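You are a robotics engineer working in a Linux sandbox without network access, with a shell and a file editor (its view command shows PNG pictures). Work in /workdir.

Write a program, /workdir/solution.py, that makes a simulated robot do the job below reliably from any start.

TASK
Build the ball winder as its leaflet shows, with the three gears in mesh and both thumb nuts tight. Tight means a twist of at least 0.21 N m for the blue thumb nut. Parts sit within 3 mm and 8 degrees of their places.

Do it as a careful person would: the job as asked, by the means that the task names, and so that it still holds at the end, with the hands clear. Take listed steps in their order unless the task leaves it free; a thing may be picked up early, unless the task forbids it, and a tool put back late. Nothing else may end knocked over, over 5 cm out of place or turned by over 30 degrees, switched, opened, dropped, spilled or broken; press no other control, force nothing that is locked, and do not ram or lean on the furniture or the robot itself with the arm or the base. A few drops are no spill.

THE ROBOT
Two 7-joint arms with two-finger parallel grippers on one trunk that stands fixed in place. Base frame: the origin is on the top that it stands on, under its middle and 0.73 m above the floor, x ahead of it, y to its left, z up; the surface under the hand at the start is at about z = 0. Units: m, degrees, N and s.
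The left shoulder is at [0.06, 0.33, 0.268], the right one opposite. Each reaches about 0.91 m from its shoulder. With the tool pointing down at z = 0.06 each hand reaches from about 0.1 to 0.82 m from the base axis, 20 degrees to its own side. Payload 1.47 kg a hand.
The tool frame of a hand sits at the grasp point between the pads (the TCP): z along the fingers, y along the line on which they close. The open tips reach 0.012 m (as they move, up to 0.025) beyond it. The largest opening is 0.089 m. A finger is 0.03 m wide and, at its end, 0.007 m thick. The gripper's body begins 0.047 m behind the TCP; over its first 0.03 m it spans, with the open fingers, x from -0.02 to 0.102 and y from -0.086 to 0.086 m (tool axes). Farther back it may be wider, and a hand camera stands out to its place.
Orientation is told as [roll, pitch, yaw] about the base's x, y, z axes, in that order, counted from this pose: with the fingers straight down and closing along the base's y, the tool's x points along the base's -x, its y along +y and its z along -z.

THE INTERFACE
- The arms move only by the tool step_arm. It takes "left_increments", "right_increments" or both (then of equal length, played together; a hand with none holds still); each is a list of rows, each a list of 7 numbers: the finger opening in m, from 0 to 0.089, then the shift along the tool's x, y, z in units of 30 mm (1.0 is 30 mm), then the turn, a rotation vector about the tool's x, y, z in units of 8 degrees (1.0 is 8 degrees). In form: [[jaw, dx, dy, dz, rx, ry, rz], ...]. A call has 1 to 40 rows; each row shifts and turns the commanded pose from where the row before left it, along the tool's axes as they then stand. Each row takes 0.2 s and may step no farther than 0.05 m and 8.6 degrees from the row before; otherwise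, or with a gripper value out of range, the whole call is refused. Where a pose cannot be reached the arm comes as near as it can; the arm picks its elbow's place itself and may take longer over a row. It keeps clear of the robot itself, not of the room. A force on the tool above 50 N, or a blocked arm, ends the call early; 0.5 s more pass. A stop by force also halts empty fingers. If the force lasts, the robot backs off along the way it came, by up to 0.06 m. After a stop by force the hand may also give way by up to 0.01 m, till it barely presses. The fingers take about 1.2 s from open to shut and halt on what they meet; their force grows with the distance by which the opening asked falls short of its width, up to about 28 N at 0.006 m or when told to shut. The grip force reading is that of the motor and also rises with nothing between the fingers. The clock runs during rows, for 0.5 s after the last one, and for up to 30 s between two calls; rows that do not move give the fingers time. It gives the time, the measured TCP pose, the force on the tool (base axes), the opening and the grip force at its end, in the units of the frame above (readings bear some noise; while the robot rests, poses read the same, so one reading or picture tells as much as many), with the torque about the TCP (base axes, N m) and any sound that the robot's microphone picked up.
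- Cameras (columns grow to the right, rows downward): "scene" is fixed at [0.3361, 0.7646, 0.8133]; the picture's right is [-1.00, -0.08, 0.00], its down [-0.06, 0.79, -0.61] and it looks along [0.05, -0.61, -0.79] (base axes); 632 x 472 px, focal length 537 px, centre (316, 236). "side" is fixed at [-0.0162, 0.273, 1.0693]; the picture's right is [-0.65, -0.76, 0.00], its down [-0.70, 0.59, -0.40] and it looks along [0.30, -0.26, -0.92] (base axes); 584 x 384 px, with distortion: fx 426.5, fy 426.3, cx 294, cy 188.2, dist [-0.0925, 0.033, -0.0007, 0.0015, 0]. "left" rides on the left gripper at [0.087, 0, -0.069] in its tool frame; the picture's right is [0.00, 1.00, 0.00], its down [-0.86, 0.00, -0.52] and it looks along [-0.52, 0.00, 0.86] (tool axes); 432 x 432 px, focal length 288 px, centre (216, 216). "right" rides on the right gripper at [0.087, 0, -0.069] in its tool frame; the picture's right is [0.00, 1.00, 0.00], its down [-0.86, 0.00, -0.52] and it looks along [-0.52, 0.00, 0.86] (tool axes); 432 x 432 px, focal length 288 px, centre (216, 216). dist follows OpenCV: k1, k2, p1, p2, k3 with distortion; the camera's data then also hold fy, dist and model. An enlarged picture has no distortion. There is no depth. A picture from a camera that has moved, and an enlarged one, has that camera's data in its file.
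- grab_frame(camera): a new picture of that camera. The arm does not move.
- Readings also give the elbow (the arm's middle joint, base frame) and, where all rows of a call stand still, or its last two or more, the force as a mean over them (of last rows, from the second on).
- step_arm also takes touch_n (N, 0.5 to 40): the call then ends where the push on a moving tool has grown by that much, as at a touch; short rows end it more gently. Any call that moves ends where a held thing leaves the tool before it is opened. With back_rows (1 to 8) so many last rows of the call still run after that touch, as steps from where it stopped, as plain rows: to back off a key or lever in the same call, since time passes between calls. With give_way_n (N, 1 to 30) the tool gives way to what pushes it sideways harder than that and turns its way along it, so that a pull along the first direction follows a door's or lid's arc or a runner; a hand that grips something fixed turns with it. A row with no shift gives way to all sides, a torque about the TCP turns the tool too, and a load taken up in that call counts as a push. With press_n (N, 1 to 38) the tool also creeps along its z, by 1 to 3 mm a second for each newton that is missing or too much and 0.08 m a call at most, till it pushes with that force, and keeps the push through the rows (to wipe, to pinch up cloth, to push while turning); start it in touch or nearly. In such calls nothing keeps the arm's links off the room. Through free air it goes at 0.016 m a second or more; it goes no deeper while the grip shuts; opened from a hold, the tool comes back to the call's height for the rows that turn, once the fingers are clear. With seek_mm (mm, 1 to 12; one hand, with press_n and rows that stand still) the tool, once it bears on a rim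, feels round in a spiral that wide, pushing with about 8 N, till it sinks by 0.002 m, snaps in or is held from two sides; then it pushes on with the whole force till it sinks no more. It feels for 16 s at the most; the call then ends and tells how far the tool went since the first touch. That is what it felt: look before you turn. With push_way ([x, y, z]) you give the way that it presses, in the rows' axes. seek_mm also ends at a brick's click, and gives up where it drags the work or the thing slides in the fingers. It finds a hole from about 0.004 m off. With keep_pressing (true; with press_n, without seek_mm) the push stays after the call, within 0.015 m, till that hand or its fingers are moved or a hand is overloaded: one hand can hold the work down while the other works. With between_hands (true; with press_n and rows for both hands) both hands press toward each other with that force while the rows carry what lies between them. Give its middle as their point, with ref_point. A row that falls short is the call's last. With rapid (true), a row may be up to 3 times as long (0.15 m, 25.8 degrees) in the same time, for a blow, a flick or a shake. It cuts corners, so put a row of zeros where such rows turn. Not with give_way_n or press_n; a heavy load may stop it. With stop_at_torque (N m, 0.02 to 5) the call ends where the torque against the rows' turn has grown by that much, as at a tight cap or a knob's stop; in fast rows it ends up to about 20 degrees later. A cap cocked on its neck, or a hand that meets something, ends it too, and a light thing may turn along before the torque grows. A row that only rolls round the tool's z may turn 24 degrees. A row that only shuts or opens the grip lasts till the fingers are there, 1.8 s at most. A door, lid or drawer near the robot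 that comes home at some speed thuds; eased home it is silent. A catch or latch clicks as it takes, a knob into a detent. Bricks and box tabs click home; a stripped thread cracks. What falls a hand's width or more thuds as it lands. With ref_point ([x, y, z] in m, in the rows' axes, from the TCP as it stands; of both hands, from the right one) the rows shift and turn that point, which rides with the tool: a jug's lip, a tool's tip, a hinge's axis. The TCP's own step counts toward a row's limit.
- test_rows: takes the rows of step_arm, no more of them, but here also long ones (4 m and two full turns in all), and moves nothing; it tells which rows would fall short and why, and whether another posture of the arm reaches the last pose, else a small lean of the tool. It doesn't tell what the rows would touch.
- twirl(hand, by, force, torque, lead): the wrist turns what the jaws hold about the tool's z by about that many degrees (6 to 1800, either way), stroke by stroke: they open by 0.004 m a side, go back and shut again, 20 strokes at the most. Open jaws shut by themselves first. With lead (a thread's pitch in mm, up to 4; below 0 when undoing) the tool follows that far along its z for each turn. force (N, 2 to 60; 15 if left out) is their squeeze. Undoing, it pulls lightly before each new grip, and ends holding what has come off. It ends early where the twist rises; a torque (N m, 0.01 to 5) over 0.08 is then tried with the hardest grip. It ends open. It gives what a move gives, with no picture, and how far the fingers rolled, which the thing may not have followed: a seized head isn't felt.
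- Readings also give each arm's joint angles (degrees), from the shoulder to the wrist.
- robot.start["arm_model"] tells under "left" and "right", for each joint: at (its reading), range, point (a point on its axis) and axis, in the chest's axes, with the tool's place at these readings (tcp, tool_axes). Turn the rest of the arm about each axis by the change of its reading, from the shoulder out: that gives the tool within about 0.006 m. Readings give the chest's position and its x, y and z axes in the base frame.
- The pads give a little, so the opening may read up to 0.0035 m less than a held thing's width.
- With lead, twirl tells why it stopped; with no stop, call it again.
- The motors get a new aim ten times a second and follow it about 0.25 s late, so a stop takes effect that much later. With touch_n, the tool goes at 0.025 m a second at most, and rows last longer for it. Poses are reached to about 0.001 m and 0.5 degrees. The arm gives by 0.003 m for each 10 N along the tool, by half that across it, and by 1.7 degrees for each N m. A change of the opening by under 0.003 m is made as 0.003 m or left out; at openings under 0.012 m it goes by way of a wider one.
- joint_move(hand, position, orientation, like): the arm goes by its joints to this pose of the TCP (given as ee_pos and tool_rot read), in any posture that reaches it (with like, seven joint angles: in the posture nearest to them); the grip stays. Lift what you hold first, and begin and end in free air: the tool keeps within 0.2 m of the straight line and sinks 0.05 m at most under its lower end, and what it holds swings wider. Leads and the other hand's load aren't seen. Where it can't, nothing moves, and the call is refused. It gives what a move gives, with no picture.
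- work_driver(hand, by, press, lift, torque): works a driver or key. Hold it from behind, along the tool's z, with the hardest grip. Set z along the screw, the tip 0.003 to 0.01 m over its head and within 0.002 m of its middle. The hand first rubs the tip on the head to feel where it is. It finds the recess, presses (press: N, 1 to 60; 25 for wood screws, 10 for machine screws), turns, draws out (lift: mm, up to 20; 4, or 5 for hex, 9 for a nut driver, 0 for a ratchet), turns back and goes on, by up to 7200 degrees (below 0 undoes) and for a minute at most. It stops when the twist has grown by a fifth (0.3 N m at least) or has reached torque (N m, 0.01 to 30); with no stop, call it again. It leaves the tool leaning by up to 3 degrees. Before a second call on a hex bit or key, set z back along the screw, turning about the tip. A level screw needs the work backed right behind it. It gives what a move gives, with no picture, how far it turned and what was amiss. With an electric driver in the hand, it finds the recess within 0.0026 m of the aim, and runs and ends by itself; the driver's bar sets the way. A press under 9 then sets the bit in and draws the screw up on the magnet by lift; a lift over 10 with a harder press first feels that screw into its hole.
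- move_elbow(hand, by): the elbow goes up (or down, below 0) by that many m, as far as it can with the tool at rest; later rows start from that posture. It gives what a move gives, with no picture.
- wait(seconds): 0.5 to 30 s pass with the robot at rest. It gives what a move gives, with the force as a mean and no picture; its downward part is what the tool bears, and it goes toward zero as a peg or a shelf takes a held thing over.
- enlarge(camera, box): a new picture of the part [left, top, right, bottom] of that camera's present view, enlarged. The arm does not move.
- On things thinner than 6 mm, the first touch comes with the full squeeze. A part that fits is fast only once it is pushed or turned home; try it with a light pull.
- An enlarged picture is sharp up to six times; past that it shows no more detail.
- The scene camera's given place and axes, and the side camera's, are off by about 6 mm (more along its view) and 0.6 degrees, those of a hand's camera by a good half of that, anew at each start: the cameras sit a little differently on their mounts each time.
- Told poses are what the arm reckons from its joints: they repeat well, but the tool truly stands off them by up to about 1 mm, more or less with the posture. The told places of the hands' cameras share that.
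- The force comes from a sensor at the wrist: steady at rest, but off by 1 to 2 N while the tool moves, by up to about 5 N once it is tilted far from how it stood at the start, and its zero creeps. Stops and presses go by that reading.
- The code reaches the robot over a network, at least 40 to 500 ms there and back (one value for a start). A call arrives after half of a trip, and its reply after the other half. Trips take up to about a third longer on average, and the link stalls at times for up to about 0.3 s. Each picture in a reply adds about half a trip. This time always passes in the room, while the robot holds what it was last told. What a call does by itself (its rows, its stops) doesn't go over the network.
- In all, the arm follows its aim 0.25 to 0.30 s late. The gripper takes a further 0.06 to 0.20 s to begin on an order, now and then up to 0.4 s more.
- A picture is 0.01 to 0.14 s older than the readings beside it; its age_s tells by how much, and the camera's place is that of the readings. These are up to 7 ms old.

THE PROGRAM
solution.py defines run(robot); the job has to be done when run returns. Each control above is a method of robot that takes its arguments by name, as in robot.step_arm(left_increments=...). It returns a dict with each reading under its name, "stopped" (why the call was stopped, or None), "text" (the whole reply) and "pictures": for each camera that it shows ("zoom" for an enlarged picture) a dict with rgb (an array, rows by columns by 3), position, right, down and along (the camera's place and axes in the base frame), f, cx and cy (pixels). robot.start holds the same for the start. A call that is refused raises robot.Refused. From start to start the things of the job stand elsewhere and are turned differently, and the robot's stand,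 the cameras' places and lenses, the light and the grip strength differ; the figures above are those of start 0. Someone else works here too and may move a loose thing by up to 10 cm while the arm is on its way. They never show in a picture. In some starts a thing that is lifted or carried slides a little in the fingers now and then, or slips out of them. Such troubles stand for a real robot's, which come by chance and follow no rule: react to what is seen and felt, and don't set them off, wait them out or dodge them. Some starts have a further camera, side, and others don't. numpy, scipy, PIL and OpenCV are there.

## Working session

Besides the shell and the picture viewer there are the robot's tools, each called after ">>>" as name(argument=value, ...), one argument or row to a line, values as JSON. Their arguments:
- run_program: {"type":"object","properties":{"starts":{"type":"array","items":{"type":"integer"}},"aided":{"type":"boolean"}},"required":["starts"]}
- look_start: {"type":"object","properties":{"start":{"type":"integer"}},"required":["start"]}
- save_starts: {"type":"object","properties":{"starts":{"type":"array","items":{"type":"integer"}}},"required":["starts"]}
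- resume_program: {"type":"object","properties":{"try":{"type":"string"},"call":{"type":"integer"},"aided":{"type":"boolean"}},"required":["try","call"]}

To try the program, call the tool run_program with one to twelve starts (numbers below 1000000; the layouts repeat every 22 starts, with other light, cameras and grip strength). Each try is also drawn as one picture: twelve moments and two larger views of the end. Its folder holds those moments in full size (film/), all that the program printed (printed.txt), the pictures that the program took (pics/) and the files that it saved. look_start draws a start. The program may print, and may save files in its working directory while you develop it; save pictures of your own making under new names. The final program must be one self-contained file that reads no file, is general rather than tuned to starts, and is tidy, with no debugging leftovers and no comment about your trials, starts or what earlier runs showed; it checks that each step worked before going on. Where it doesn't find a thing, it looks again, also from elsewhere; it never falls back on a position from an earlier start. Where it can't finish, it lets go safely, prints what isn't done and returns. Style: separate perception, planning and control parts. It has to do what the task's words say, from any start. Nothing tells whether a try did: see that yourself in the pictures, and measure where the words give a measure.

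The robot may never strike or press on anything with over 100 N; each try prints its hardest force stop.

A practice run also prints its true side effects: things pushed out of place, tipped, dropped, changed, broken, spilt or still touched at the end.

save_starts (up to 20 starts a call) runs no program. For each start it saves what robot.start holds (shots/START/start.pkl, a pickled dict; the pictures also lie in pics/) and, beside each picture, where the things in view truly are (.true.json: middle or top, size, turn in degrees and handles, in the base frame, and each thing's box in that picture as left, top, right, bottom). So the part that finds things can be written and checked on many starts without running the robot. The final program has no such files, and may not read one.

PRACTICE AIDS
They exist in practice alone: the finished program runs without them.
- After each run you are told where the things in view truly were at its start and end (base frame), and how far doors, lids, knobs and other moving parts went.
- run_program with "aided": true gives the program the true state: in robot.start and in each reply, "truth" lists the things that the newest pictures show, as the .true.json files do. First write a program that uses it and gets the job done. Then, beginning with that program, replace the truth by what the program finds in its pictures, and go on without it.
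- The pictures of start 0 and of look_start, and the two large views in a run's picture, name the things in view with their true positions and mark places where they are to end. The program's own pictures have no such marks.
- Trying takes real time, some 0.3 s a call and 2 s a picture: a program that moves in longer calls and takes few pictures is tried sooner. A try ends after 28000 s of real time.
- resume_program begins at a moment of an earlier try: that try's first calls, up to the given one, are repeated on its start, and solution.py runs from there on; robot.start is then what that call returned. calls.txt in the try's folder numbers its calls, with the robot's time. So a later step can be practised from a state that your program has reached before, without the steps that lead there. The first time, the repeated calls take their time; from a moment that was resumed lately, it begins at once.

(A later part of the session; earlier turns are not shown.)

```bash
cd /workdir/dev; cat src/56_grips.py src/58_seats.py
```

```text
SAFE_LEVEL = 0.16       # the hands and their loads travel above this
JAW_PLAY = 10 * MM      # how much wider than a part the fingers stand as they come and go
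MOST_LEAN = 66.0        # how far the fingers may lean from straight down at a part
LEAST_GAP = 0.9 * MM    # between a hand and anything that it passes
EASY, NEVER = 5.0, float("inf")     # costs of a hand's pose


def jaw_cloud(opening):
    return hand_cloud(int(round(opening / MM)))


@functools.cache
def part_points(kind):
    return surface_points(kind.shape.solids, 5 * MM)


def loaded_cloud(kind, in_hand, width):
    return Cloud(np.vstack([jaw_cloud(width).fine, apply(in_hand, part_points(kind))]))


def centred(in_hand):
    """A part's pose in the tool's frame, with its axis put midway between the pads."""
    axis = in_hand[:3, 2]
    return make_pose(in_hand[:3, 3] * [1, 0, 1], swing(axis, axis * [1, 0, 1]) @ in_hand[:3, :3])


@dataclass
class Grip:
    """A way to hold a part: the tool's pose in the part's frame, and the turns about z that suit it."""
    tool: np.ndarray
    width: float
    azimuths: list
    cost: float

    def at(self, azimuth):
        return make_pose(matrix=turn(EZ, azimuth)) @ self.tool


def pad_contact(in_part, hold):
    """How many mm of the part's axis, within a hold, lie between the pads."""
    axis = apply(inverse(in_part), np.outer(np.arange(hold.bottom, hold.top, 0.5), EZ) * MM)
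    depth = tip_reach(hold.width * MM) - axis[:, 2]
    return 0.5 * np.sum((np.abs(axis[:, 0]) < 14 * MM) & (depth > 0) & (depth < 39 * MM))


def tool_poses_on(hold, pitch, inset):
    """Tool poses, in the part's frame, that lay the pads across a hold at this pitch to its axis.

    With no inset the axis runs through the pads' middle line.  Otherwise it passes that far inside
    their leading corner, for a low part, or (below zero) their other corner, for one that lies.
    """
    if abs(pitch) > 90:
        upended = turned(np.eye(4), turn(EY, 180), (hold.bottom + hold.top) / 2 * MM * EZ)
        return [upended @ tool for tool in tool_poses_on(hold, wrap(pitch + 180), inset)]
    matrix = tool_down(0, pitch)
    leading = np.array([np.sign(-matrix[2, 0]) * 16 * MM, 0, tip_reach((hold.width - 3) * MM)])
    corner = leading * [np.sign(inset), 1, 1]
    crossing = corner - abs(inset or 8) * MM * np.sign(corner)
    overhang = 20 if abs(pitch) > 70 or inset < 0 else 0
    return [make_pose([-matrix[0] @ crossing, 0, lowest * MM - matrix[2] @ leading], matrix)
            for lowest in np.arange(hold.bottom + 1.5 - overhang, hold.top - 4, 2 if inset < 0 else 4)]


@functools.cache
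def grips_for(kind, pitch, lying):
    """The best few grips on a kind of part with the fingers at this pitch to its axis."""
    sole = slab((-500, 500), (-500, 500), (-100, kind.body.low[2] / MM))
    insets = [0] + [7, 5, 3.5] * (20 < abs(pitch) < 160) + [-6, -4.5, -3.5] * (lying and 20 < abs(pitch) < 160)
    grips = []
    for hold, inset in itertools.product(kind.holds, insets):
        own = Obstacles(kind.blocks + [sole] * (inset < 0 and abs(pitch) < MOST_LEAN))
        width, found = hold.width * MM, []
        for tool in tool_poses_on(hold, pitch, inset):
            length = pad_contact(tool, hold)
            cost = min(abs(pitch) / 40, 2) ** 1.5 + 3 * max(0, 1 - length / 18) ** 2 + abs(inset and 2 / inset)
            grip = Grip(tool, width, [], cost + hold.cost)
            if length >= min(6, 0.6 * (hold.top - hold.bottom)):
                for azimuth in hold.azimuths if kind.period else hold.azimuths[:1]:
                    if min(own.clearance(jaw_cloud(width + play), grip.at(azimuth), 3 * MM)
                           for play in (4 * MM, JAW_PLAY)) > LEAST_GAP:
                        grip.azimuths += [azimuth] if kind.period else hold.azimuths
            found += [grip] * bool(grip.azimuths)
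        grips += sorted(found, key=lambda g: g.cost)[:2 if inset else 3]
    return grips


def grips_between(kind, tilt, new_tilt, steepest=180):
    """The grips that can take a part from one tilt to another, the firmest and most upright first."""
    pitches = [pitch for pitch in range(-165, 181, 15) if abs(pitch) <= steepest
               and max(abs(abs(pitch) - tilt), abs(abs(pitch) - new_tilt)) < MOST_LEAN]
    lying = max(tilt, new_tilt) > 60
    return sorted((grip for pitch in pitches for grip in grips_for(kind, pitch, lying)), key=lambda g: g.cost)


def between(poses, step=10 * MM):
    """The poses along straight lines through some poses of one orientation."""
    line = [poses[0]]
    for a, b in zip(poses, poses[1:]):
        count = int(distance(a[:3, 3], b[:3, 3]) / step) + 1
        line += [shifted(a, (b - a)[:3, 3] * k / count) for k in range(1, count + 1)]
    return line


def aloft(space, tool, cloud):
    """The pose above this one from which a hand can travel."""
    tool = shifted(tool, max(0, SAFE_LEVEL - apply(tool, cloud.coarse)[:, 2].min()) * EZ)
    for _ in range(8):
        if space.obstacles.clearance(cloud, tool) >= 18 * MM:
            break
        tool = shifted(tool, 15 * MM * EZ)
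    return tool


@dataclass
class Visit:
    """How a hand comes down to where it grips or lets go, and how it leaves."""
    posture: np.ndarray     # at the start of the way in
    high: np.ndarray
    near: np.ndarray
    contact: np.ndarray
    part_pose: np.ndarray


class Site:
    """Where a part is taken up or set down; it may have any of several poses there.

    With the part the hand comes or goes along the lift, and without it along its fingers.
    """

    def __init__(self, space, kind, poses, lift, taking):
        self.space, self.kind, self.poses, self.lift, self.taking = space, kind, poses, lift, taking
        self._costs = {}

    @staticmethod
    def _key(tool, width):
        return width, *np.round(tool[:3, :3].ravel() * 7), *np.round(tool[:3, 3] / MM)

    def _cost(self, tool, width):
        key = self._key(tool, width)
        if key not in self._costs:
            self._costs[key] = self._rate(tool, width)
        return self._costs[key]

    def _rate(self, tool, width):
        """What it costs in comfort of the arm, room round the hand, lean, and the camera's view."""
        lean, obstacles = angle_between(tool[:3, 2], -EZ), self.space.obstacles
        if lean > MOST_LEAN or self.space.bars(tool) or any(
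                obstacles.clearance(jaw_cloud(opening), tool, 2 * MM) < LEAST_GAP
                for opening in (width - MM, width + JAW_PLAY)):
            return NEVER
        gap = obstacles.clearance(jaw_cloud(width + JAW_PLAY), shifted(tool, 9 * MM * EZ), 10 * MM)
        sight = apply(tool, np.linspace(CAMERA_IN_TOOL[:3, 3], 0, 8)) + self.lift / 2
        return (min(self.space.postures(tool, step=5)[1], default=NEVER) + 3 * (1 - gap / (10 * MM)) ** 2
                + (lean / 50) ** 2 + 2 * (obstacles.distances(sight).min() < 4 * MM))

    def ranked(self, in_part, width):
        costs = [self._cost(pose @ in_part, width) for pose in self.poses]
        return [(costs[i], self.poses[i]) for i in np.argsort(costs) if costs[i] < NEVER]

    def estimate(self, in_part, width):
        return min((cost for cost, _ in self.ranked(in_part, width)), default=NEVER)

    def visit(self, in_part, width):
        """The easiest clear way in and out, or None."""
        for _, pose in self.ranked(in_part, width)[:6]:
            if visit := self._visit(pose, in_part, width):
                return visit
            self._costs[self._key(pose @ in_part, width)] = NEVER
        return None

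    def _visit(self, pose, in_part, width):
        space, contact = self.space, pose @ in_part
        empty, loaded = jaw_cloud(width + JAW_PLAY), loaded_cloud(self.kind, inverse(in_part), width)
        withdrawn, lifted = withdrawal(self.kind, pose, contact, width), shifted(contact, self.lift)
        empty_way = [contact, withdrawn, aloft(space, withdrawn, empty)]
        loaded_way = [contact, lifted, aloft(space, lifted, loaded)]
        own = Obstacles([block.at(pose) for block in self.kind.blocks])
        checks = [(space.obstacles, empty, empty_way), (space.obstacles, jaw_cloud(width), loaded_way[:2]),
                  (space.obstacles, loaded, loaded_way[1:]), (own, empty, empty_way[0 if self.taking else 1:])]
        if any(things.clearance(cloud, between(way), 2 * MM) < 0.9 * LEAST_GAP for things, cloud, way in checks):
            return None
        way_in, way_out = (empty_way, loaded_way) if self.taking else (loaded_way, empty_way)
        for joints in space.postures(contact)[0][:40:4]:
            path = space.follow(joints, between(way_in, 40 * MM)[1:])
            if path is not None and space.follow(joints, between(way_out, 40 * MM)[1:]) is not None:
                return Visit(path[-1], way_in[2], way_in[1], contact, pose)
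        return None


def withdrawal(kind, pose, contact, width):
    """The tool drawn back along its fingers till their tips are clear of a part."""
    points = apply(inverse(contact) @ pose, part_points(kind))
    ahead = points[np.abs(points[:, 0]) < 22 * MM, 2].min()
    return contact @ make_pose(-np.clip(tip_reach(width) + 10 * MM - ahead, 20 * MM, 75 * MM) * EZ)


@dataclass
class Seat:
    """Where a part goes: poses that are all as good, and how far above them it meets its pin or hole."""
    poses: list
    entry: float
    axis: np.ndarray

    @property
    def tilt(self):
        return angle_between(self.poses[0][:3, 2], EZ)

    def site(self, space, kind):
        return Site(space, kind, self.poses, self.axis * (self.entry + 12 * MM), False)


def resting_seat(kind, spot, tilt, toward=0.0):
    """A seat on bare ground, with the part's axis tilted this much toward a heading."""
    poses = []
    for spin in range(0, 360, 90 if tilt and kind.period and not kind.teeth else 15):
        matrix = turn(EZ, toward) @ turn(EY, tilt) @ turn(EZ, spin)
        offset = np.append((matrix @ kind.shape.middle)[:2], (kind.shape.corners @ matrix[2]).min())
        poses.append(make_pose(spot - offset, matrix))
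    return Seat(poses, 15 * MM, EZ)


def resting_seats(kind, spots, tilt):
    return [resting_seat(kind, spot, tilt, toward)
            for spot in spots for toward in (range(0, 360, 45) if tilt else [0])]


def seat_as_held(kind, spot, in_hand, width):
    """A seat on bare ground for a part in whatever way it hangs from upright fingers."""
    poses, points = [], loaded_cloud(kind, in_hand, width).fine
    for yaw in range(0, 360, 30):
        tool = tool_down(yaw)
        poses.append(make_pose(spot + (2 * MM - (points @ tool[2]).min()) * EZ, tool) @ centred(in_hand))
    return Seat(poses, 15 * MM, EZ)


def free_spots(bench, part, count=3):
    """Places on the mat with room to set a part down and take it up again, the best first."""
    grid = np.array(list(itertools.product(np.arange(-0.1, 0.15, 0.02), np.arange(-0.36, 0.37, 0.02), [0])))
    spots = apply(bench.base, grid) * [1, 1, 0] + MAT_LEVEL * EZ
    things = Obstacles(bench.blocks(part)[len(GROUND_BLOCKS):])
    room = np.min([things.distances(spots + height * EZ).min(1) for height in (0.01, 0.05, 0.1)], axis=0)
    merit = (np.minimum(room, 0.05 + part.kind.shape.reach) - 0.08 * np.abs(spots[:, 0] - 0.36)
             - 0.04 * np.linalg.norm(spots - part.middle, axis=1))
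    merit[room < part.kind.shape.reach + 8 * MM] = -NEVER
    chosen = []
    while len(chosen) < count and merit.max() > -NEVER:
        chosen.append(spots[merit.argmax()])
        merit[np.linalg.norm(spots - chosen[-1], axis=1) < 0.09] = -NEVER
    return chosen


@dataclass
class Transfer:
    """A part, the hand and grip that take it, and the seat that they take it to."""
    part: Part
    hand: str
    in_part: np.ndarray
    width: float
    pick: Visit
    seat: Seat
    cost: float


class Errand:
    """Plans the moves of one part from where it lies, given each hand's space.

    Ways to take the part up that cost more than the limit are left out.
    """

    def __init__(self, spaces, part):
        self.spaces, self.part, self.limit = spaces, part, NEVER
        self.picks = {hand: Site(space, part.kind, [part.pose], 30 * MM * EZ, True) for hand, space in spaces.items()}

    def to(self, seat, steepest=180):
        """The best transfer straight to a seat, or None."""
        kind, best = self.part.kind, None
        places = {hand: seat.site(space, kind) for hand, space in self.spaces.items()}
        for grip in grips_between(kind, self.part.tilt, seat.tilt, steepest):
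            if best and best.cost < grip.cost + 3:
                break
            options = []
            for (hand, pick), azimuth in itertools.product(self.picks.items(), grip.azimuths):
                cost = pick.estimate(grip.at(azimuth), grip.width)
                if cost < self.limit:
                    cost += grip.cost + places[hand].estimate(grip.at(azimuth), grip.width)
                    options.append((cost, hand, azimuth))
            for cost, hand, azimuth in sorted(options)[:5]:
                if cost >= (best.cost if best else NEVER):
                    break
                visit = self.picks[hand].visit(grip.at(azimuth), grip.width)
                if visit and places[hand].visit(grip.at(azimuth), grip.width):
                    best = Transfer(self.part, hand, grip.at(azimuth), grip.width, visit, seat, cost)
        return best

    def to_stand(self, spots):
        """A transfer that stands the part upright at one of the spots, or None."""
        seats = resting_seats(self.part.kind, spots, 0) if self.part.kind.stands else []
        return next(filter(None, map(self.to, seats)), None)

    def by_way_of(self, spots, seat, steepest):
        """The first transfer of a way to a seat that leads over one of the spots, or None."""
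        kind, transfer = self.part.kind, self.to_stand(spots)
        tilts = sorted(kind.lies, key=lambda tilt: abs(tilt - self.part.tilt))
        for rest in (rest for tilt in tilts for rest in resting_seats(kind, spots, tilt)) if not transfer else ():
            transfer = self.to(rest)
            if transfer:
                onward = Errand(self.spaces, Part(kind, rest.poses[0]))
                if onward.to(seat, steepest) or onward.to_stand(spots):
                    return transfer
                transfer = None
        return transfer


def camera_over(target, reach, yaw, tilt):
    """The tool's pose with its camera this far from a target, tilted this much from straight down."""
    matrix = tool_down(yaw, 31.2 - tilt)
    camera = make_pose(matrix=matrix) @ CAMERA_IN_TOOL
    return make_pose(target - reach * camera[:3, 2] - camera[:3, 3], matrix)


def viewpoints(space, joints, cloud, target, size, seen_from=()):
    """Postures at travelling height that show a target well from a new side, the best first."""
    options = []
    for tilt, yaw in itertools.product((15, 32, 48), range(-180, 180, 30)):
        tools = (camera_over(target, reach, yaw, tilt) for reach in np.arange(0.18, 0.5, 0.015))
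        tool = next((t for t in tools if apply(t, cloud.coarse)[:, 2].min() > SAFE_LEVEL), None)
        if tool is not None and space.obstacles.clearance(cloud, tool) > 15 * MM:
            postures, costs = space.postures(tool, joints, step=5)
            if len(postures):
                eye = (tool @ CAMERA_IN_TOOL)[:3, 3]
                hidden = max(0, -space.sight_gap(postures[0], eye, target, size)) / (3 * MM)
                alike = sum(max(0, 55 - angle_between(eye - target, other - target)) / 10 for other in seen_from)
                options.append((costs[0] + abs(tilt - 36) / 20 + hidden + alike, postures[0]))
    return [posture for _, posture in sorted(options, key=lambda option: option[0])]


def on_base(x, y, z, spin=0.0):
    return make_pose(np.array([x, y, z]) * MM, turn(EZ, spin))


def look_alikes(kind, pose):
    """The pose with every turn about its axis that looks the same."""
    return [spun(pose, a) for a in np.arange(0, 359, kind.period or 15)]


def nearest(poses, pose):
    return min(poses, key=lambda other: np.linalg.norm(other - pose))


def meshing(kind, pose, partner):
    """The pose turned as little as it takes for this gear's gap to face the partner's tooth."""
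    toward = heading(pose[:3, 3] - partner.pose[:3, 3])
    phase = (toward - heading(partner.pose[:3, 0])) * partner.kind.teeth / 360
    wanted = toward + 180 - (0.5 - phase) * 360 / kind.teeth
    return spun(pose, wrap(wanted - heading(pose[:3, 0]), 360 / kind.teeth))


@dataclass
class Step:
    """One part of the leaflet: where it sits on the base or, if it has one, on its host."""
    title: str
    kind: Kind
    pose: np.ndarray
    entry: float            # mm above its seat at which it meets its pin or hole
    host: Kind = None
    partner: Kind = None    # the gear that it meshes with
    fall: float = 0.0       # mm above its seat at which it is let go, where the fingers have no room
    home: float = 1.5       # mm above its seat to which a push must at least bring it

    def mate(self, bench):
        """The fitted part whose turn matters to this one, if there is one."""
        return next(iter(bench.of_kind(self.host or self.partner, "fitted")), None)

    def seat(self, bench):
        pose = (self.mate(bench).pose if self.host else bench.base) @ self.pose
        if self.partner:
            pose = meshing(self.kind, pose, self.mate(bench))
        if self.kind is HEAD:
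            pose = min((spun(pose, a) for a in SQUARE), key=lambda p: p[:3, 0] @ bench.base[:3, 1])
        pose = pose @ make_pose(self.fall * MM * EZ)
        return Seat(look_alikes(self.kind, pose), (self.entry - self.fall) * MM, pose[:3, 2])


STEPS = [
    Step("bush on the spool axle", BUSH, on_base(*SPOOL_AXLE[:2], 0), SPOOL_AXLE[2]),
    Step("bush on the idler axle", BUSH, on_base(*IDLER_AXLE[:2], 0), IDLER_AXLE[2]),
    Step("bush on the crank axle", BUSH, on_base(*CRANK_AXLE[:2], 0), CRANK_AXLE[2]),
    Step("crank gear", CRANK_GEAR, on_base(*CRANK_AXLE[:2], 4, -90), 42.4),
    Step("idler gear", IDLER, on_base(*IDLER_AXLE[:2], 4), 42.4, partner=CRANK_GEAR),
    Step("spool gear", SPOOL_GEAR, on_base(*SPOOL_AXLE[:2], 4), 26, partner=IDLER),
    Step("washer on the idler axle", WASHER, on_base(*IDLER_AXLE[:2], 30), 16.4, fall=2, home=3),
    Step("washer on the crank axle", WASHER, on_base(*CRANK_AXLE[:2], 30), 16.4, fall=2, home=3),
    Step("thumb nut on the idler axle", NUT, on_base(*IDLER_AXLE[:2], 33), 13.4, home=8.5),
    Step("thumb nut on the crank axle", NUT, on_base(*CRANK_AXLE[:2], 33), 13.4, home=8.5),
    Step("crank grip", CRANK_GRIP, PIN_ON_CRANK, 40, host=CRANK_GEAR),
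    Step("spool head", HEAD, on_base(0, 0, 16.2), 11.5, host=SPOOL_GEAR),
    Step("spool disc", DISC, PIN_ON_HEAD, 57.7, host=HEAD),
    Step("winding spool", SPOOL, PIN_ON_HEAD @ on_base(0, 0, 19.6), 38.1, host=HEAD),
    Step("inner tension post", POST, on_base(*POST_HOLES[1], -15), 15),
    Step("outer tension post", POST, on_base(*POST_HOLES[0], -15), 15),
    Step("yarn guide", GUIDE, on_base(*GUIDE_HOLE, -15, 90), 15),
]
```

```bash
cd /workdir/dev; cat src/70_hand.py src/72_look.py
```

```text
# =============================================================================
# CONTROL
# =============================================================================

OPEN, SHUT = 0.089, 0.0
ROW_SECONDS = 0.2
FIXTURES = [(Shape([lathe((0, 66), (14, 66), count=16), lathe((0, 52), (270, 52), count=16)], spacing=0.05),
             make_pose([0.06, side * 0.33, 0])) for side in (1, -1)]
FIXTURES.append((Shape([box(*CENTRE_POLE)], spacing=0.2), np.eye(4)))


class Trouble(Exception):
    """A step did not go as planned."""


class Impasse(Exception):
    """The job cannot go on."""


class Refusal(Trouble):
    """The robot would not carry out a call."""


class Dropped(Trouble):
    """A part left the fingers."""


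@dataclass
class Load:
    """A part between the fingers, with its pose in the tool's frame."""
    part: Part
    in_hand: np.ndarray
    width: float


class Rig:
    """The robot with its latest readings, and the bench that it works at."""

    def __init__(self, robot):
        self.robot, self.readings = robot, dict(robot.start)
        self.bench = Bench()
        trace('start', {}, robot.start); CALLS[0] = 0  #DBG
        self.hands = {name: Hand(self, name) for name in HANDS}

    def call(self, control, **arguments):
        try:
            reply = getattr(self.robot, control)(**arguments)
        except self.robot.Refused as refusal:
            trace('refused', arguments, dict(text=str(refusal))); CALLS[0] -= 1; note('REFUSED', control, refusal)  #DBG
            raise Refusal(f"{control} refused: {refusal}") from refusal
        if "left_ee_pos" in reply:
            self.readings = reply
        trace(control, arguments, reply)  #DBG
        return reply


class Hand:
    """One arm with its gripper and camera."""

    def __init__(self, rig, name):
        self.rig, self.name, self.bench = rig, name, rig.bench
        start = rig.robot.start
        self.arm = Arm(start["arm_model"][name], np.array(start["chest position"]))
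        self.side = np.sign(self.arm.shoulder[1])
        self.optics = Optics()
        self.jaw, self.load = OPEN, None
        self.barred = []                            # tool poses at which something went wrong
        self.aim, self.steady = self.tool, True     # the commanded pose, and whether the arm has come to rest

    def reading(self, key):
        return np.array(self.rig.readings[f"{self.name}_{key}"], float)

    @property
    def other(self):
        return next(hand for hand in self.rig.hands.values() if hand is not self)

    @property
    def tool(self):
        matrix = Rotation.from_euler("xyz", self.reading("tool_rot"), degrees=True).as_matrix()
        return make_pose(self.reading("ee_pos"), matrix @ TOOL_DOWN)

    @property
    def joints(self):
        return self.reading("joint angles")

    @property
    def opening(self):
        return float(self.reading("opening"))

    @property
    def force(self):
        return self.reading("contact_force")

    @property
    def held(self):
        """The pose of the part between the fingers."""
        return self.tool @ self.load.in_hand

    @property
    def cloud(self):
        load = self.load
        return loaded_cloud(load.part.kind, load.in_hand, load.width) if load else jaw_cloud(self.opening)

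    def parking(self):
        """The posture in which this arm waits, out of the other's way."""
        tool = make_pose([0.3, 0.38 * self.side, 0.38], tool_down(0, 10))
        return self.airspace().postures(tool)[0][0]

    def space(self, *without, leeway=0.0):
        """Where this hand may work once the other arm is parked."""
        return Space(self.arm, self.bench.blocks(*without), self.other.arm, self.other.parking, self.barred, leeway)

    def visit(self, seat):
        """A way to bring the load to a seat, if need be with less room than was planned, or None."""
        load = self.load
        sites = (seat.site(self.space(leeway=leeway), load.part.kind) for leeway in (0, 1.5 * MM))
        return next(filter(None, (site.visit(inverse(centred(load.in_hand)), load.width) for site in sites)), None)

    def airspace(self):
        """Where this hand may travel: above all that could stand on the bench."""
        level = SAFE_LEVEL - (25 if self.bench.parts else 8) * MM
        blanket = slab((-1000, 1000), (-1000, 1000), (-200, level / MM))
        return Space(self.arm, self.bench.blocks() + [blanket], self.other.arm, self.other.joints)

    @contextlib.contextmanager
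    def venture(self, tool):
        """If the way to this pose leads into trouble, later plans shun it."""
        self.barred.append(tool)
        yield
        self.barred.pop()

    # ---- moves

    def move(self, control, aim, **arguments):
        """Call a control that moves this hand toward an aim.  Returns why it was stopped, if it was."""
        stopped = self.rig.call(control, **arguments)["stopped"]
        self.steady = False
        self.aim = self.tool if stopped or aim is None else aim
        if self.load and self.jaw == SHUT and self.opening < self.load.width - 6 * MM:
            part, self.load = self.load.part, None
            self.bench.lose(part, apply(self.tool, [0, 0, 0.02]))
            raise Dropped(f"the {part.kind.name} slipped from the fingers")
        return stopped

    def step(self, poses, **options):
        """One row of step_arm to each of the poses."""
        rows = []
        for before, after in zip([self.aim, *poses], poses):
            change = inverse(before) @ after
            rows.append([float(v) for v in (self.jaw, *change[:3, 3] / 0.03, *np.degrees(rotvec(change[:3, :3])) / 8)])
        return self.move("step_arm", poses[-1], **{f"{self.name}_increments": rows}, **options)

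    def line_to(self, goal, speed, turn_speed=30.0):
        """A pose for each row of a straight move, at these speeds per second."""
        shift, spin = (goal - self.aim)[:3, 3], rotvec(goal[:3, :3] @ self.aim[:3, :3].T)
        seconds = max(np.linalg.norm(shift) / speed, np.degrees(np.linalg.norm(spin)) / turn_speed)
        count = int(np.clip(np.ceil(seconds / ROW_SECONDS), 1, 40))
        return [make_pose(self.aim[:3, 3] + share * shift, rotation(share * spin) @ self.aim[:3, :3])
                for share in np.arange(1, count + 1) / count]

    def miss(self, goal):
        """How far the tool is from a pose, counting a turn by what it does 3 cm away."""
        change = inverse(self.tool) @ goal
        return float(np.linalg.norm(change[:3, 3]) + 0.03 * np.linalg.norm(rotvec(change[:3, :3])))

    def glide(self, goal, speed=0.1, within=1.8 * MM):
        """Go straight to a pose through free air."""
        for _ in range(2):
            stopped = self.step(self.line_to(goal, speed))
            if stopped:
                raise Trouble(f"the {self.name} hand was stopped: {stopped}")
            if self.miss(goal) > within:
                self.come_to_rest()
            if self.miss(goal) <= within:
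                return
            note('MISS', mm((self.tool - goal)[:3, 3]))  #DBG
            self.aim = self.tool
        if self.miss(goal) > within + 2 * MM:
            raise Trouble(f"the {self.name} hand falls short of its goal")

    def feel(self, direction, steps, touch):
        """Go along a direction, a row for each step, till the push grows by touch newtons."""
        start, direction = self.aim, unit(direction)
        stopped = self.step([shifted(start, way * direction) for way in np.cumsum(steps)], touch_n=touch)
        if stopped and "row's line" in stopped:
            self.aim = shifted(start, direction * ((self.tool - start)[:3, 3] @ direction))
        return stopped

    def press(self, direction, force, **options):
        """Push along a direction with so many newtons, and ease off again."""
        way = (self.aim[:3, :3].T @ direction).tolist()
        self.step([self.aim] * 5, press_n=force, push_way=way, **options)
        note('   pressed', fmt(self.tool), self.force, self.rig.readings['stopped'])  #DBG
        self.hop(self.joints, self.tool)
        note('   eased', fmt(self.tool), self.force, self.rig.readings['stopped'])  #DBG

    def set_jaw(self, opening):
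        self.jaw = min(opening, OPEN)
        self.step([self.aim])

    def hop(self, joints, tool=None):
        tool = self.arm.tools(joints)[0] if tool is None else tool
        angles = Rotation.from_matrix(tool[:3, :3] @ TOOL_DOWN).as_euler("xyz", degrees=True)
        return self.move("joint_move", tool, hand=self.name, position=tool[:3, 3].tolist(),
                         orientation=angles.tolist(), like=joints.tolist())

    def sweep(self, goal, most=60.0):
        """Go to a posture along a straight line of the joints, in hops of so many degrees at most."""
        start = self.joints
        count = int(np.abs(goal - start).max() / most) + 1
        for share in np.arange(1, count + 1) / count:
            try:
                stopped = self.hop(start + share * (goal - start))
            except Refusal:
                if most < 20:
                    raise
                return self.sweep(goal, most / 2)
            if stopped:
                self.hop(start + (share - 1 / count) * (goal - start))
                raise Trouble(f"the {self.name} arm was stopped: {stopped}")
            if np.abs(self.joints - start - share * (goal - start)).max() > 10: note('POSTURE', np.round(start + share * (goal - start)), np.round(self.joints))  #DBG

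    def rise(self):
        """Go straight up to travelling height."""
        high = aloft(self.space(), self.aim, self.cloud)
        if self.miss(high) > 5 * MM:
            self.glide(high, within=10 * MM)

    def travel(self, posture):
        if np.abs(posture - self.joints).max() > 1:
            path = self.airspace().route(self.joints, posture, self.cloud)
            if path is None:
                raise Trouble(f"no way for the {self.name} arm")
            for waypoint in path:
                self.sweep(waypoint)

    def park(self):
        if np.abs(self.parking - self.joints).max() > 8:
            self.travel(self.parking)

    # ---- pictures

    def screens(self):
        """The robot's own pieces that may stand before this hand's camera."""
        screens = [(finger_shape(int(self.opening / MM)), self.tool)] + FIXTURES
        for hand, links in ((self, BALL_LINKS < 5), (self.other, BALL_LINKS < 7)):
            screens += [(ball_shape(int(radius / MM)), make_pose(centre))
                        for centre, radius in zip(hand.arm.balls(hand.joints)[0, links], BALL_RADII[links])]
        return screens

    def come_to_rest(self):
        if not self.steady:
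            self.rig.call("wait", seconds=0.6)
            self.steady = True

    def picture(self):
        self.come_to_rest()
        reply = self.rig.call("grab_frame", camera=self.name)
        return View(reply["pictures"][self.name], self.optics, self.screens())

    def close_up(self, points, margin=8 * MM):
        """An enlarged picture that takes in these points and a margin round them."""
        self.come_to_rest()
        local = apply(inverse(self.tool @ CAMERA_IN_TOOL @ self.optics.mount_error), points)
        pixels = 216 + 288 * local[:, :2] / np.maximum(local[:, 2:], 0.01)
        low, high = np.clip(pixels.min(0), 0, 432), np.clip(pixels.max(0), 0, 432)
        side = int(max((high - low).max() + 2 * 288 * margin / max(local[:, 2].mean(), 0.01), 72))
        if side > 380:
            return self.picture()
        left, top = (int(v) for v in np.clip((low + high - side) / 2, 0, 432 - side))
        reply = self.rig.call("enlarge", camera=self.name, box=[left, top, left + side, top + side])
        return View(reply["pictures"]["zoom"], self.optics, self.screens())


BASE_VIEWS = ((0.27, 0, 0), (0.26, -60, 35), (0.26, 60, 35), (0.27, 0, 50))     # reach, yaw, tilt
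SURVEY_VIEWS = ([(-0.055, y, 0) for y in (0.09, 0.27, 0.44)]                    # x and y from the base, tilt
                + [(0.155, y, 18) for y in (0.44, 0.27, 0.09)])


def try_travel(hand, postures):
    """Go to the first of some postures that can be reached.  Returns whether one could."""
    for posture in postures:
        try:
            hand.travel(posture)
            return True
        except Trouble as trouble:
            note('try_travel', trouble)  #DBG
            if hand.load:
                raise
    return False


def look_from(hand, tool):
    space = hand.airspace()
    return (space.obstacles.clearance(hand.cloud, tool) > 2 * MM
            and try_travel(hand, space.postures(tool, hand.joints)[0][:20:8]))


def find_bearings(hand):
    """Find the base, and calibrate the hand's camera on it.  Returns the pictures taken."""
    optics = hand.optics
    for x, y in ((0.36, 0.1), (0.33, -0.05), (0.4, 0.3), (0.45, 0.0)):
        if not look_from(hand, camera_over([x, y * hand.side, 0], 0.45, 0, 0)):
            continue
        views = [hand.picture()]
        optics.base = find_base(views[0])
        if optics.base is None:
            continue
        if hand.bench.base is None:
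            hand.bench.base = optics.base
        features = apply(optics.base, np.array([(*POST_HOLES[0], 0), (*GUIDE_HOLE, 0), IDLER_AXLE, SPOOL_AXLE]) * MM)
        for reach, yaw, tilt in BASE_VIEWS:
            if look_from(hand, camera_over(apply(optics.base, [0.005, -0.01, 0.011]), reach, yaw * hand.side, tilt)):
                views += [hand.picture(), hand.close_up(features, 20 * MM)]
        if len(views) >= 7 and calibrate(optics, views):
            note('calibrated', hand.name, fmt(optics.base), fmt(optics.mount_error)); keep_optics(hand.rig)  #DBG
            return [view.renewed() for view in views if view.f == views[0].f]
    raise Trouble(f"the {hand.name} camera does not find the base")


def survey(hand, shift=(0.0, 0.0)):
    """Pictures of this hand's half of the bench."""
    views = []
    for x, y, tilt in SURVEY_VIEWS:
        target = hand.optics.base[:3, 3] * [1, 1, 0] + [x + shift[0], (y + shift[1]) * hand.side, 0]
        if look_from(hand, camera_over(target, 0.33, 0, tilt)):
            views.append(hand.picture())
    return views


def look_around(hand, target, size, count, views=(), without=(), close=True):
    """Add pictures of a place from new sides."""
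    views = list(views)
    for _ in range(count):
        postures = viewpoints(hand.space(*without), hand.joints, hand.cloud, target, size, [v.eye for v in views])
        if try_travel(hand, postures[:3]):
            views.append(hand.close_up(target[None], size + 8 * MM) if close else hand.picture())
    return views


def stood_flat(hand, kind, pose):
    """The pose made exactly upright on the ground, or None if it is far from that."""
    ground = ground_level(hand.bench.base, pose[:3, 3]) + hand.optics.base[2, 3] - BOARD_LEVEL
    level = min((ground + perch * MM for perch in kind.perches), key=lambda z: abs(z - pose[2, 3]))
    if angle_between(pose[:3, 2], EZ) > 6 or abs(level - pose[2, 3]) > 2.5 * MM:
        return None
    upright = turned(pose, swing(pose[:3, 2], EZ), apply(pose, kind.shape.middle))
    return shifted(upright, (level - upright[2, 3]) * EZ)


def remeasure(hand, part, views):
    """Fit a loose part anew, as the last of the views shows it.  Returns whether it is where it was thought."""
    kind, screens = part.kind, hand.bench.screens(part)
    found, doubt = settle(kind, part.pose, views, screens, spread(3, 1.5, 3, 5)), spread(0.5, 0.5, 0.7, 1)
    uprights = [stood_flat(hand, kind, pose) for pose in (found.pose, part.pose)]
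    for upright in [pose for pose in uprights if pose is not None][:1]:
        flat = settle(kind, upright, views, screens, spread(3, 0.4, 0.01, 5))
        if flat.support > found.support - 0.06:
            found, doubt = flat, spread(1, 0.1, 0.01, 2)
    last = settle(kind, found.pose, views[-1:], screens, doubt, 1)
    sure = found.support > 0.5 and last.support > 0.42 and min(found.score, last.score) > FAIR_SCORE
    note('remeasure', kind.name, len(views), 'score %.2f %.2f support %.2f %.2f' % (found.score, last.score, found.support, last.support), fmt(part.pose), '->', fmt(last.pose), 'OK' if sure else 'UNSURE')  #DBG
    show(views[-1], [(kind.shape, last.pose)], ('loose ' if sure else 'unsure ') + kind.name, screens)  #DBG
    if sure:
        part.pose = last.pose
    return sure


def study(hand, part, views=()):
    """Measure a loose part from several sides.  Returns whether it was seen."""
    kind, screens = part.kind, hand.bench.screens(part)
    views = look_around(hand, part.middle, kind.shape.reach, 3 - len(views), views, [part])
    if len(views) < 2:
        return False
    found = settle(kind, part.pose, views, screens, spread(4, 4, 8, 10))
    for tilts in (kind.rests, range(10, 180, 20)):
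        if found.score < 0.6 - 0.15 * (tilts != kind.rests) and max(v.likeness(kind.colour).mean() for v in views) > 0.02:
            other = locate(kind, part.middle, 12 * MM, views, screens, hand.bench.ground, tilts)
            found = max(found, other, key=lambda sighting: sighting.score)
    note('study', kind.name, len(views), 'score %.2f support %.2f' % (found.score, found.support), fmt(part.pose), '->', fmt(found.pose))  #DBG
    for i, v in enumerate(views): show(v, [(kind.shape, found.pose)], 'study%d %s' % (i, kind.name), screens)  #DBG
    if found.score < FAIR_SCORE or found.support < 0.45:
        return False
    part.pose, part.views = found.pose, views
    return True


def measure_load(hand):
    """Find how the part now sits in the fingers.  Returns whether the picture showed that."""
    load, kind = hand.load, hand.load.part.kind
    view = hand.close_up(apply(hand.held, kind.shape.corners), 10 * MM)
    fit = fit_in_hand(kind, view, load.in_hand, tip_reach(load.width) - 8 * MM, hand.bench.screens())
    note('in hand', kind.name, 'support %.2f' % fit.support, fmt(inverse(load.in_hand) @ inverse(view.tool) @ fit.pose))  #DBG
    show(view, [(kind.shape, fit.pose)], 'held ' + kind.name, hand.bench.screens())  #DBG
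    if fit.support > 0.4:
        load.in_hand = inverse(view.tool) @ fit.pose
    return fit.support > 0.4


def sight_base(hand, place):
    """How the base, with all that is fitted, seems moved at a place, from where the hand now stands."""
    bench, view = hand.bench, hand.picture()
    screens = [(hand.load.part.kind.shape, hand.held)] + [part.piece for part in bench.in_state("loose")]
    fit = Fit(BASE_SHAPE, bench.base, [view], spread(1, 0.7, 0.01, 0.1), screens, frame=make_pose(place),
              riders=[part.piece for part in bench.in_state("fitted")], wobble=0)
    fit.refine(2, 1.5, 1, 0.7, 0.5)
    note('sight', 'support %.2f' % fit.support, mm(fit.values[:3]), 'sd', mm(fit.errors[:3]))  #DBG
    show(view, [(s, fit.motion @ p) for s, p in fit.pieces], 'sight', screens + fit.pieces)  #DBG
    return fit.motion if fit.support > 0.3 else np.eye(4)


def sight_mate(hand, mate, motion):
    """Note how a fitted part has turned on its axle.  Returns how it seems moved, given how the base does."""
    view = hand.close_up(mate.outline)
    screens = hand.bench.screens(mate) + [(hand.load.part.kind.shape, hand.held)]
    fit = Fit(mate.kind.shape, motion @ mate.pose, [view], spread(0.6, 0.4, 0.7, 4), screens,
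              frame=motion @ mate.pose, wobble=0)
    fit.search(spread(0.9, 0, 0, 7)).refine(1, 1, 0.7, 0.5)
    note('mate', mate.kind.name, 'support %.2f seen %.0f' % (fit.support, fit.seen / MM), fmt(inverse(motion @ mate.pose) @ fit.pose))  #DBG
    show(view, [(mate.kind.shape, fit.pose)], 'mate', screens)  #DBG
    if fit.support < 0.45 or fit.seen < 40 * MM:
        return motion
    mate.pose = spun(mate.pose, np.degrees(fit.values[5]))
    return fit.pose @ inverse(mate.pose)


def check_seated(hand, part):
    """Look at a part that has been set in, and note how it is turned.  Returns whether it sits right."""
    kind, screens = part.kind, hand.bench.screens(part)
    views = [hand.close_up(part.outline)]
    for _ in range(3):
        found = settle(kind, part.pose, views, screens, spread(1, 1, 1.5, 5), 1.5)
        off = inverse(part.pose) @ found.pose
        note('seated', kind.name, len(views), 'score %.2f support %.2f' % (found.score, found.support), fmt(off))  #DBG
        show(views[-1], [(kind.shape, found.pose)], 'seated ' + kind.name, screens)  #DBG
        if (found.support > 0.5 and found.score > 0.1 and np.linalg.norm(off[:3, 3]) < 2.5 * MM
                and angle_between(off[:3, 2], EZ) < 4):
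            part.pose = spun(part.pose, heading(off[:3, 0]) * bool(kind.period))
            return True
        if len(views) < 3:
            views = look_around(hand, part.middle, kind.shape.reach, 1, views, [part])
    return False


def find_on_seat(hand, kind, seat):
    """A part that stands on its seat's pin or in its hole, at whatever height, or None."""
    screens = hand.bench.screens()
    views = look_around(hand, apply(seat.poses[0], kind.shape.middle), kind.shape.reach + seat.entry / 2, 2)
    guesses = [shifted(seat.poses[0], height * seat.axis) for height in np.arange(0, seat.entry + 3 * MM, 3 * MM)]
    found = max((settle(kind, guess, views, screens, spread(1.5, 1.5, 4, 8), 2) for guess in guesses),
                key=lambda sighting: sighting.score)
    note('on seat', kind.name, 'score %.2f support %.2f' % (found.score, found.support), fmt(inverse(seat.poses[0]) @ found.pose))  #DBG
    return Part(kind, found.pose, views=views) if found.score > FAIR_SCORE and found.support > 0.55 else None
```

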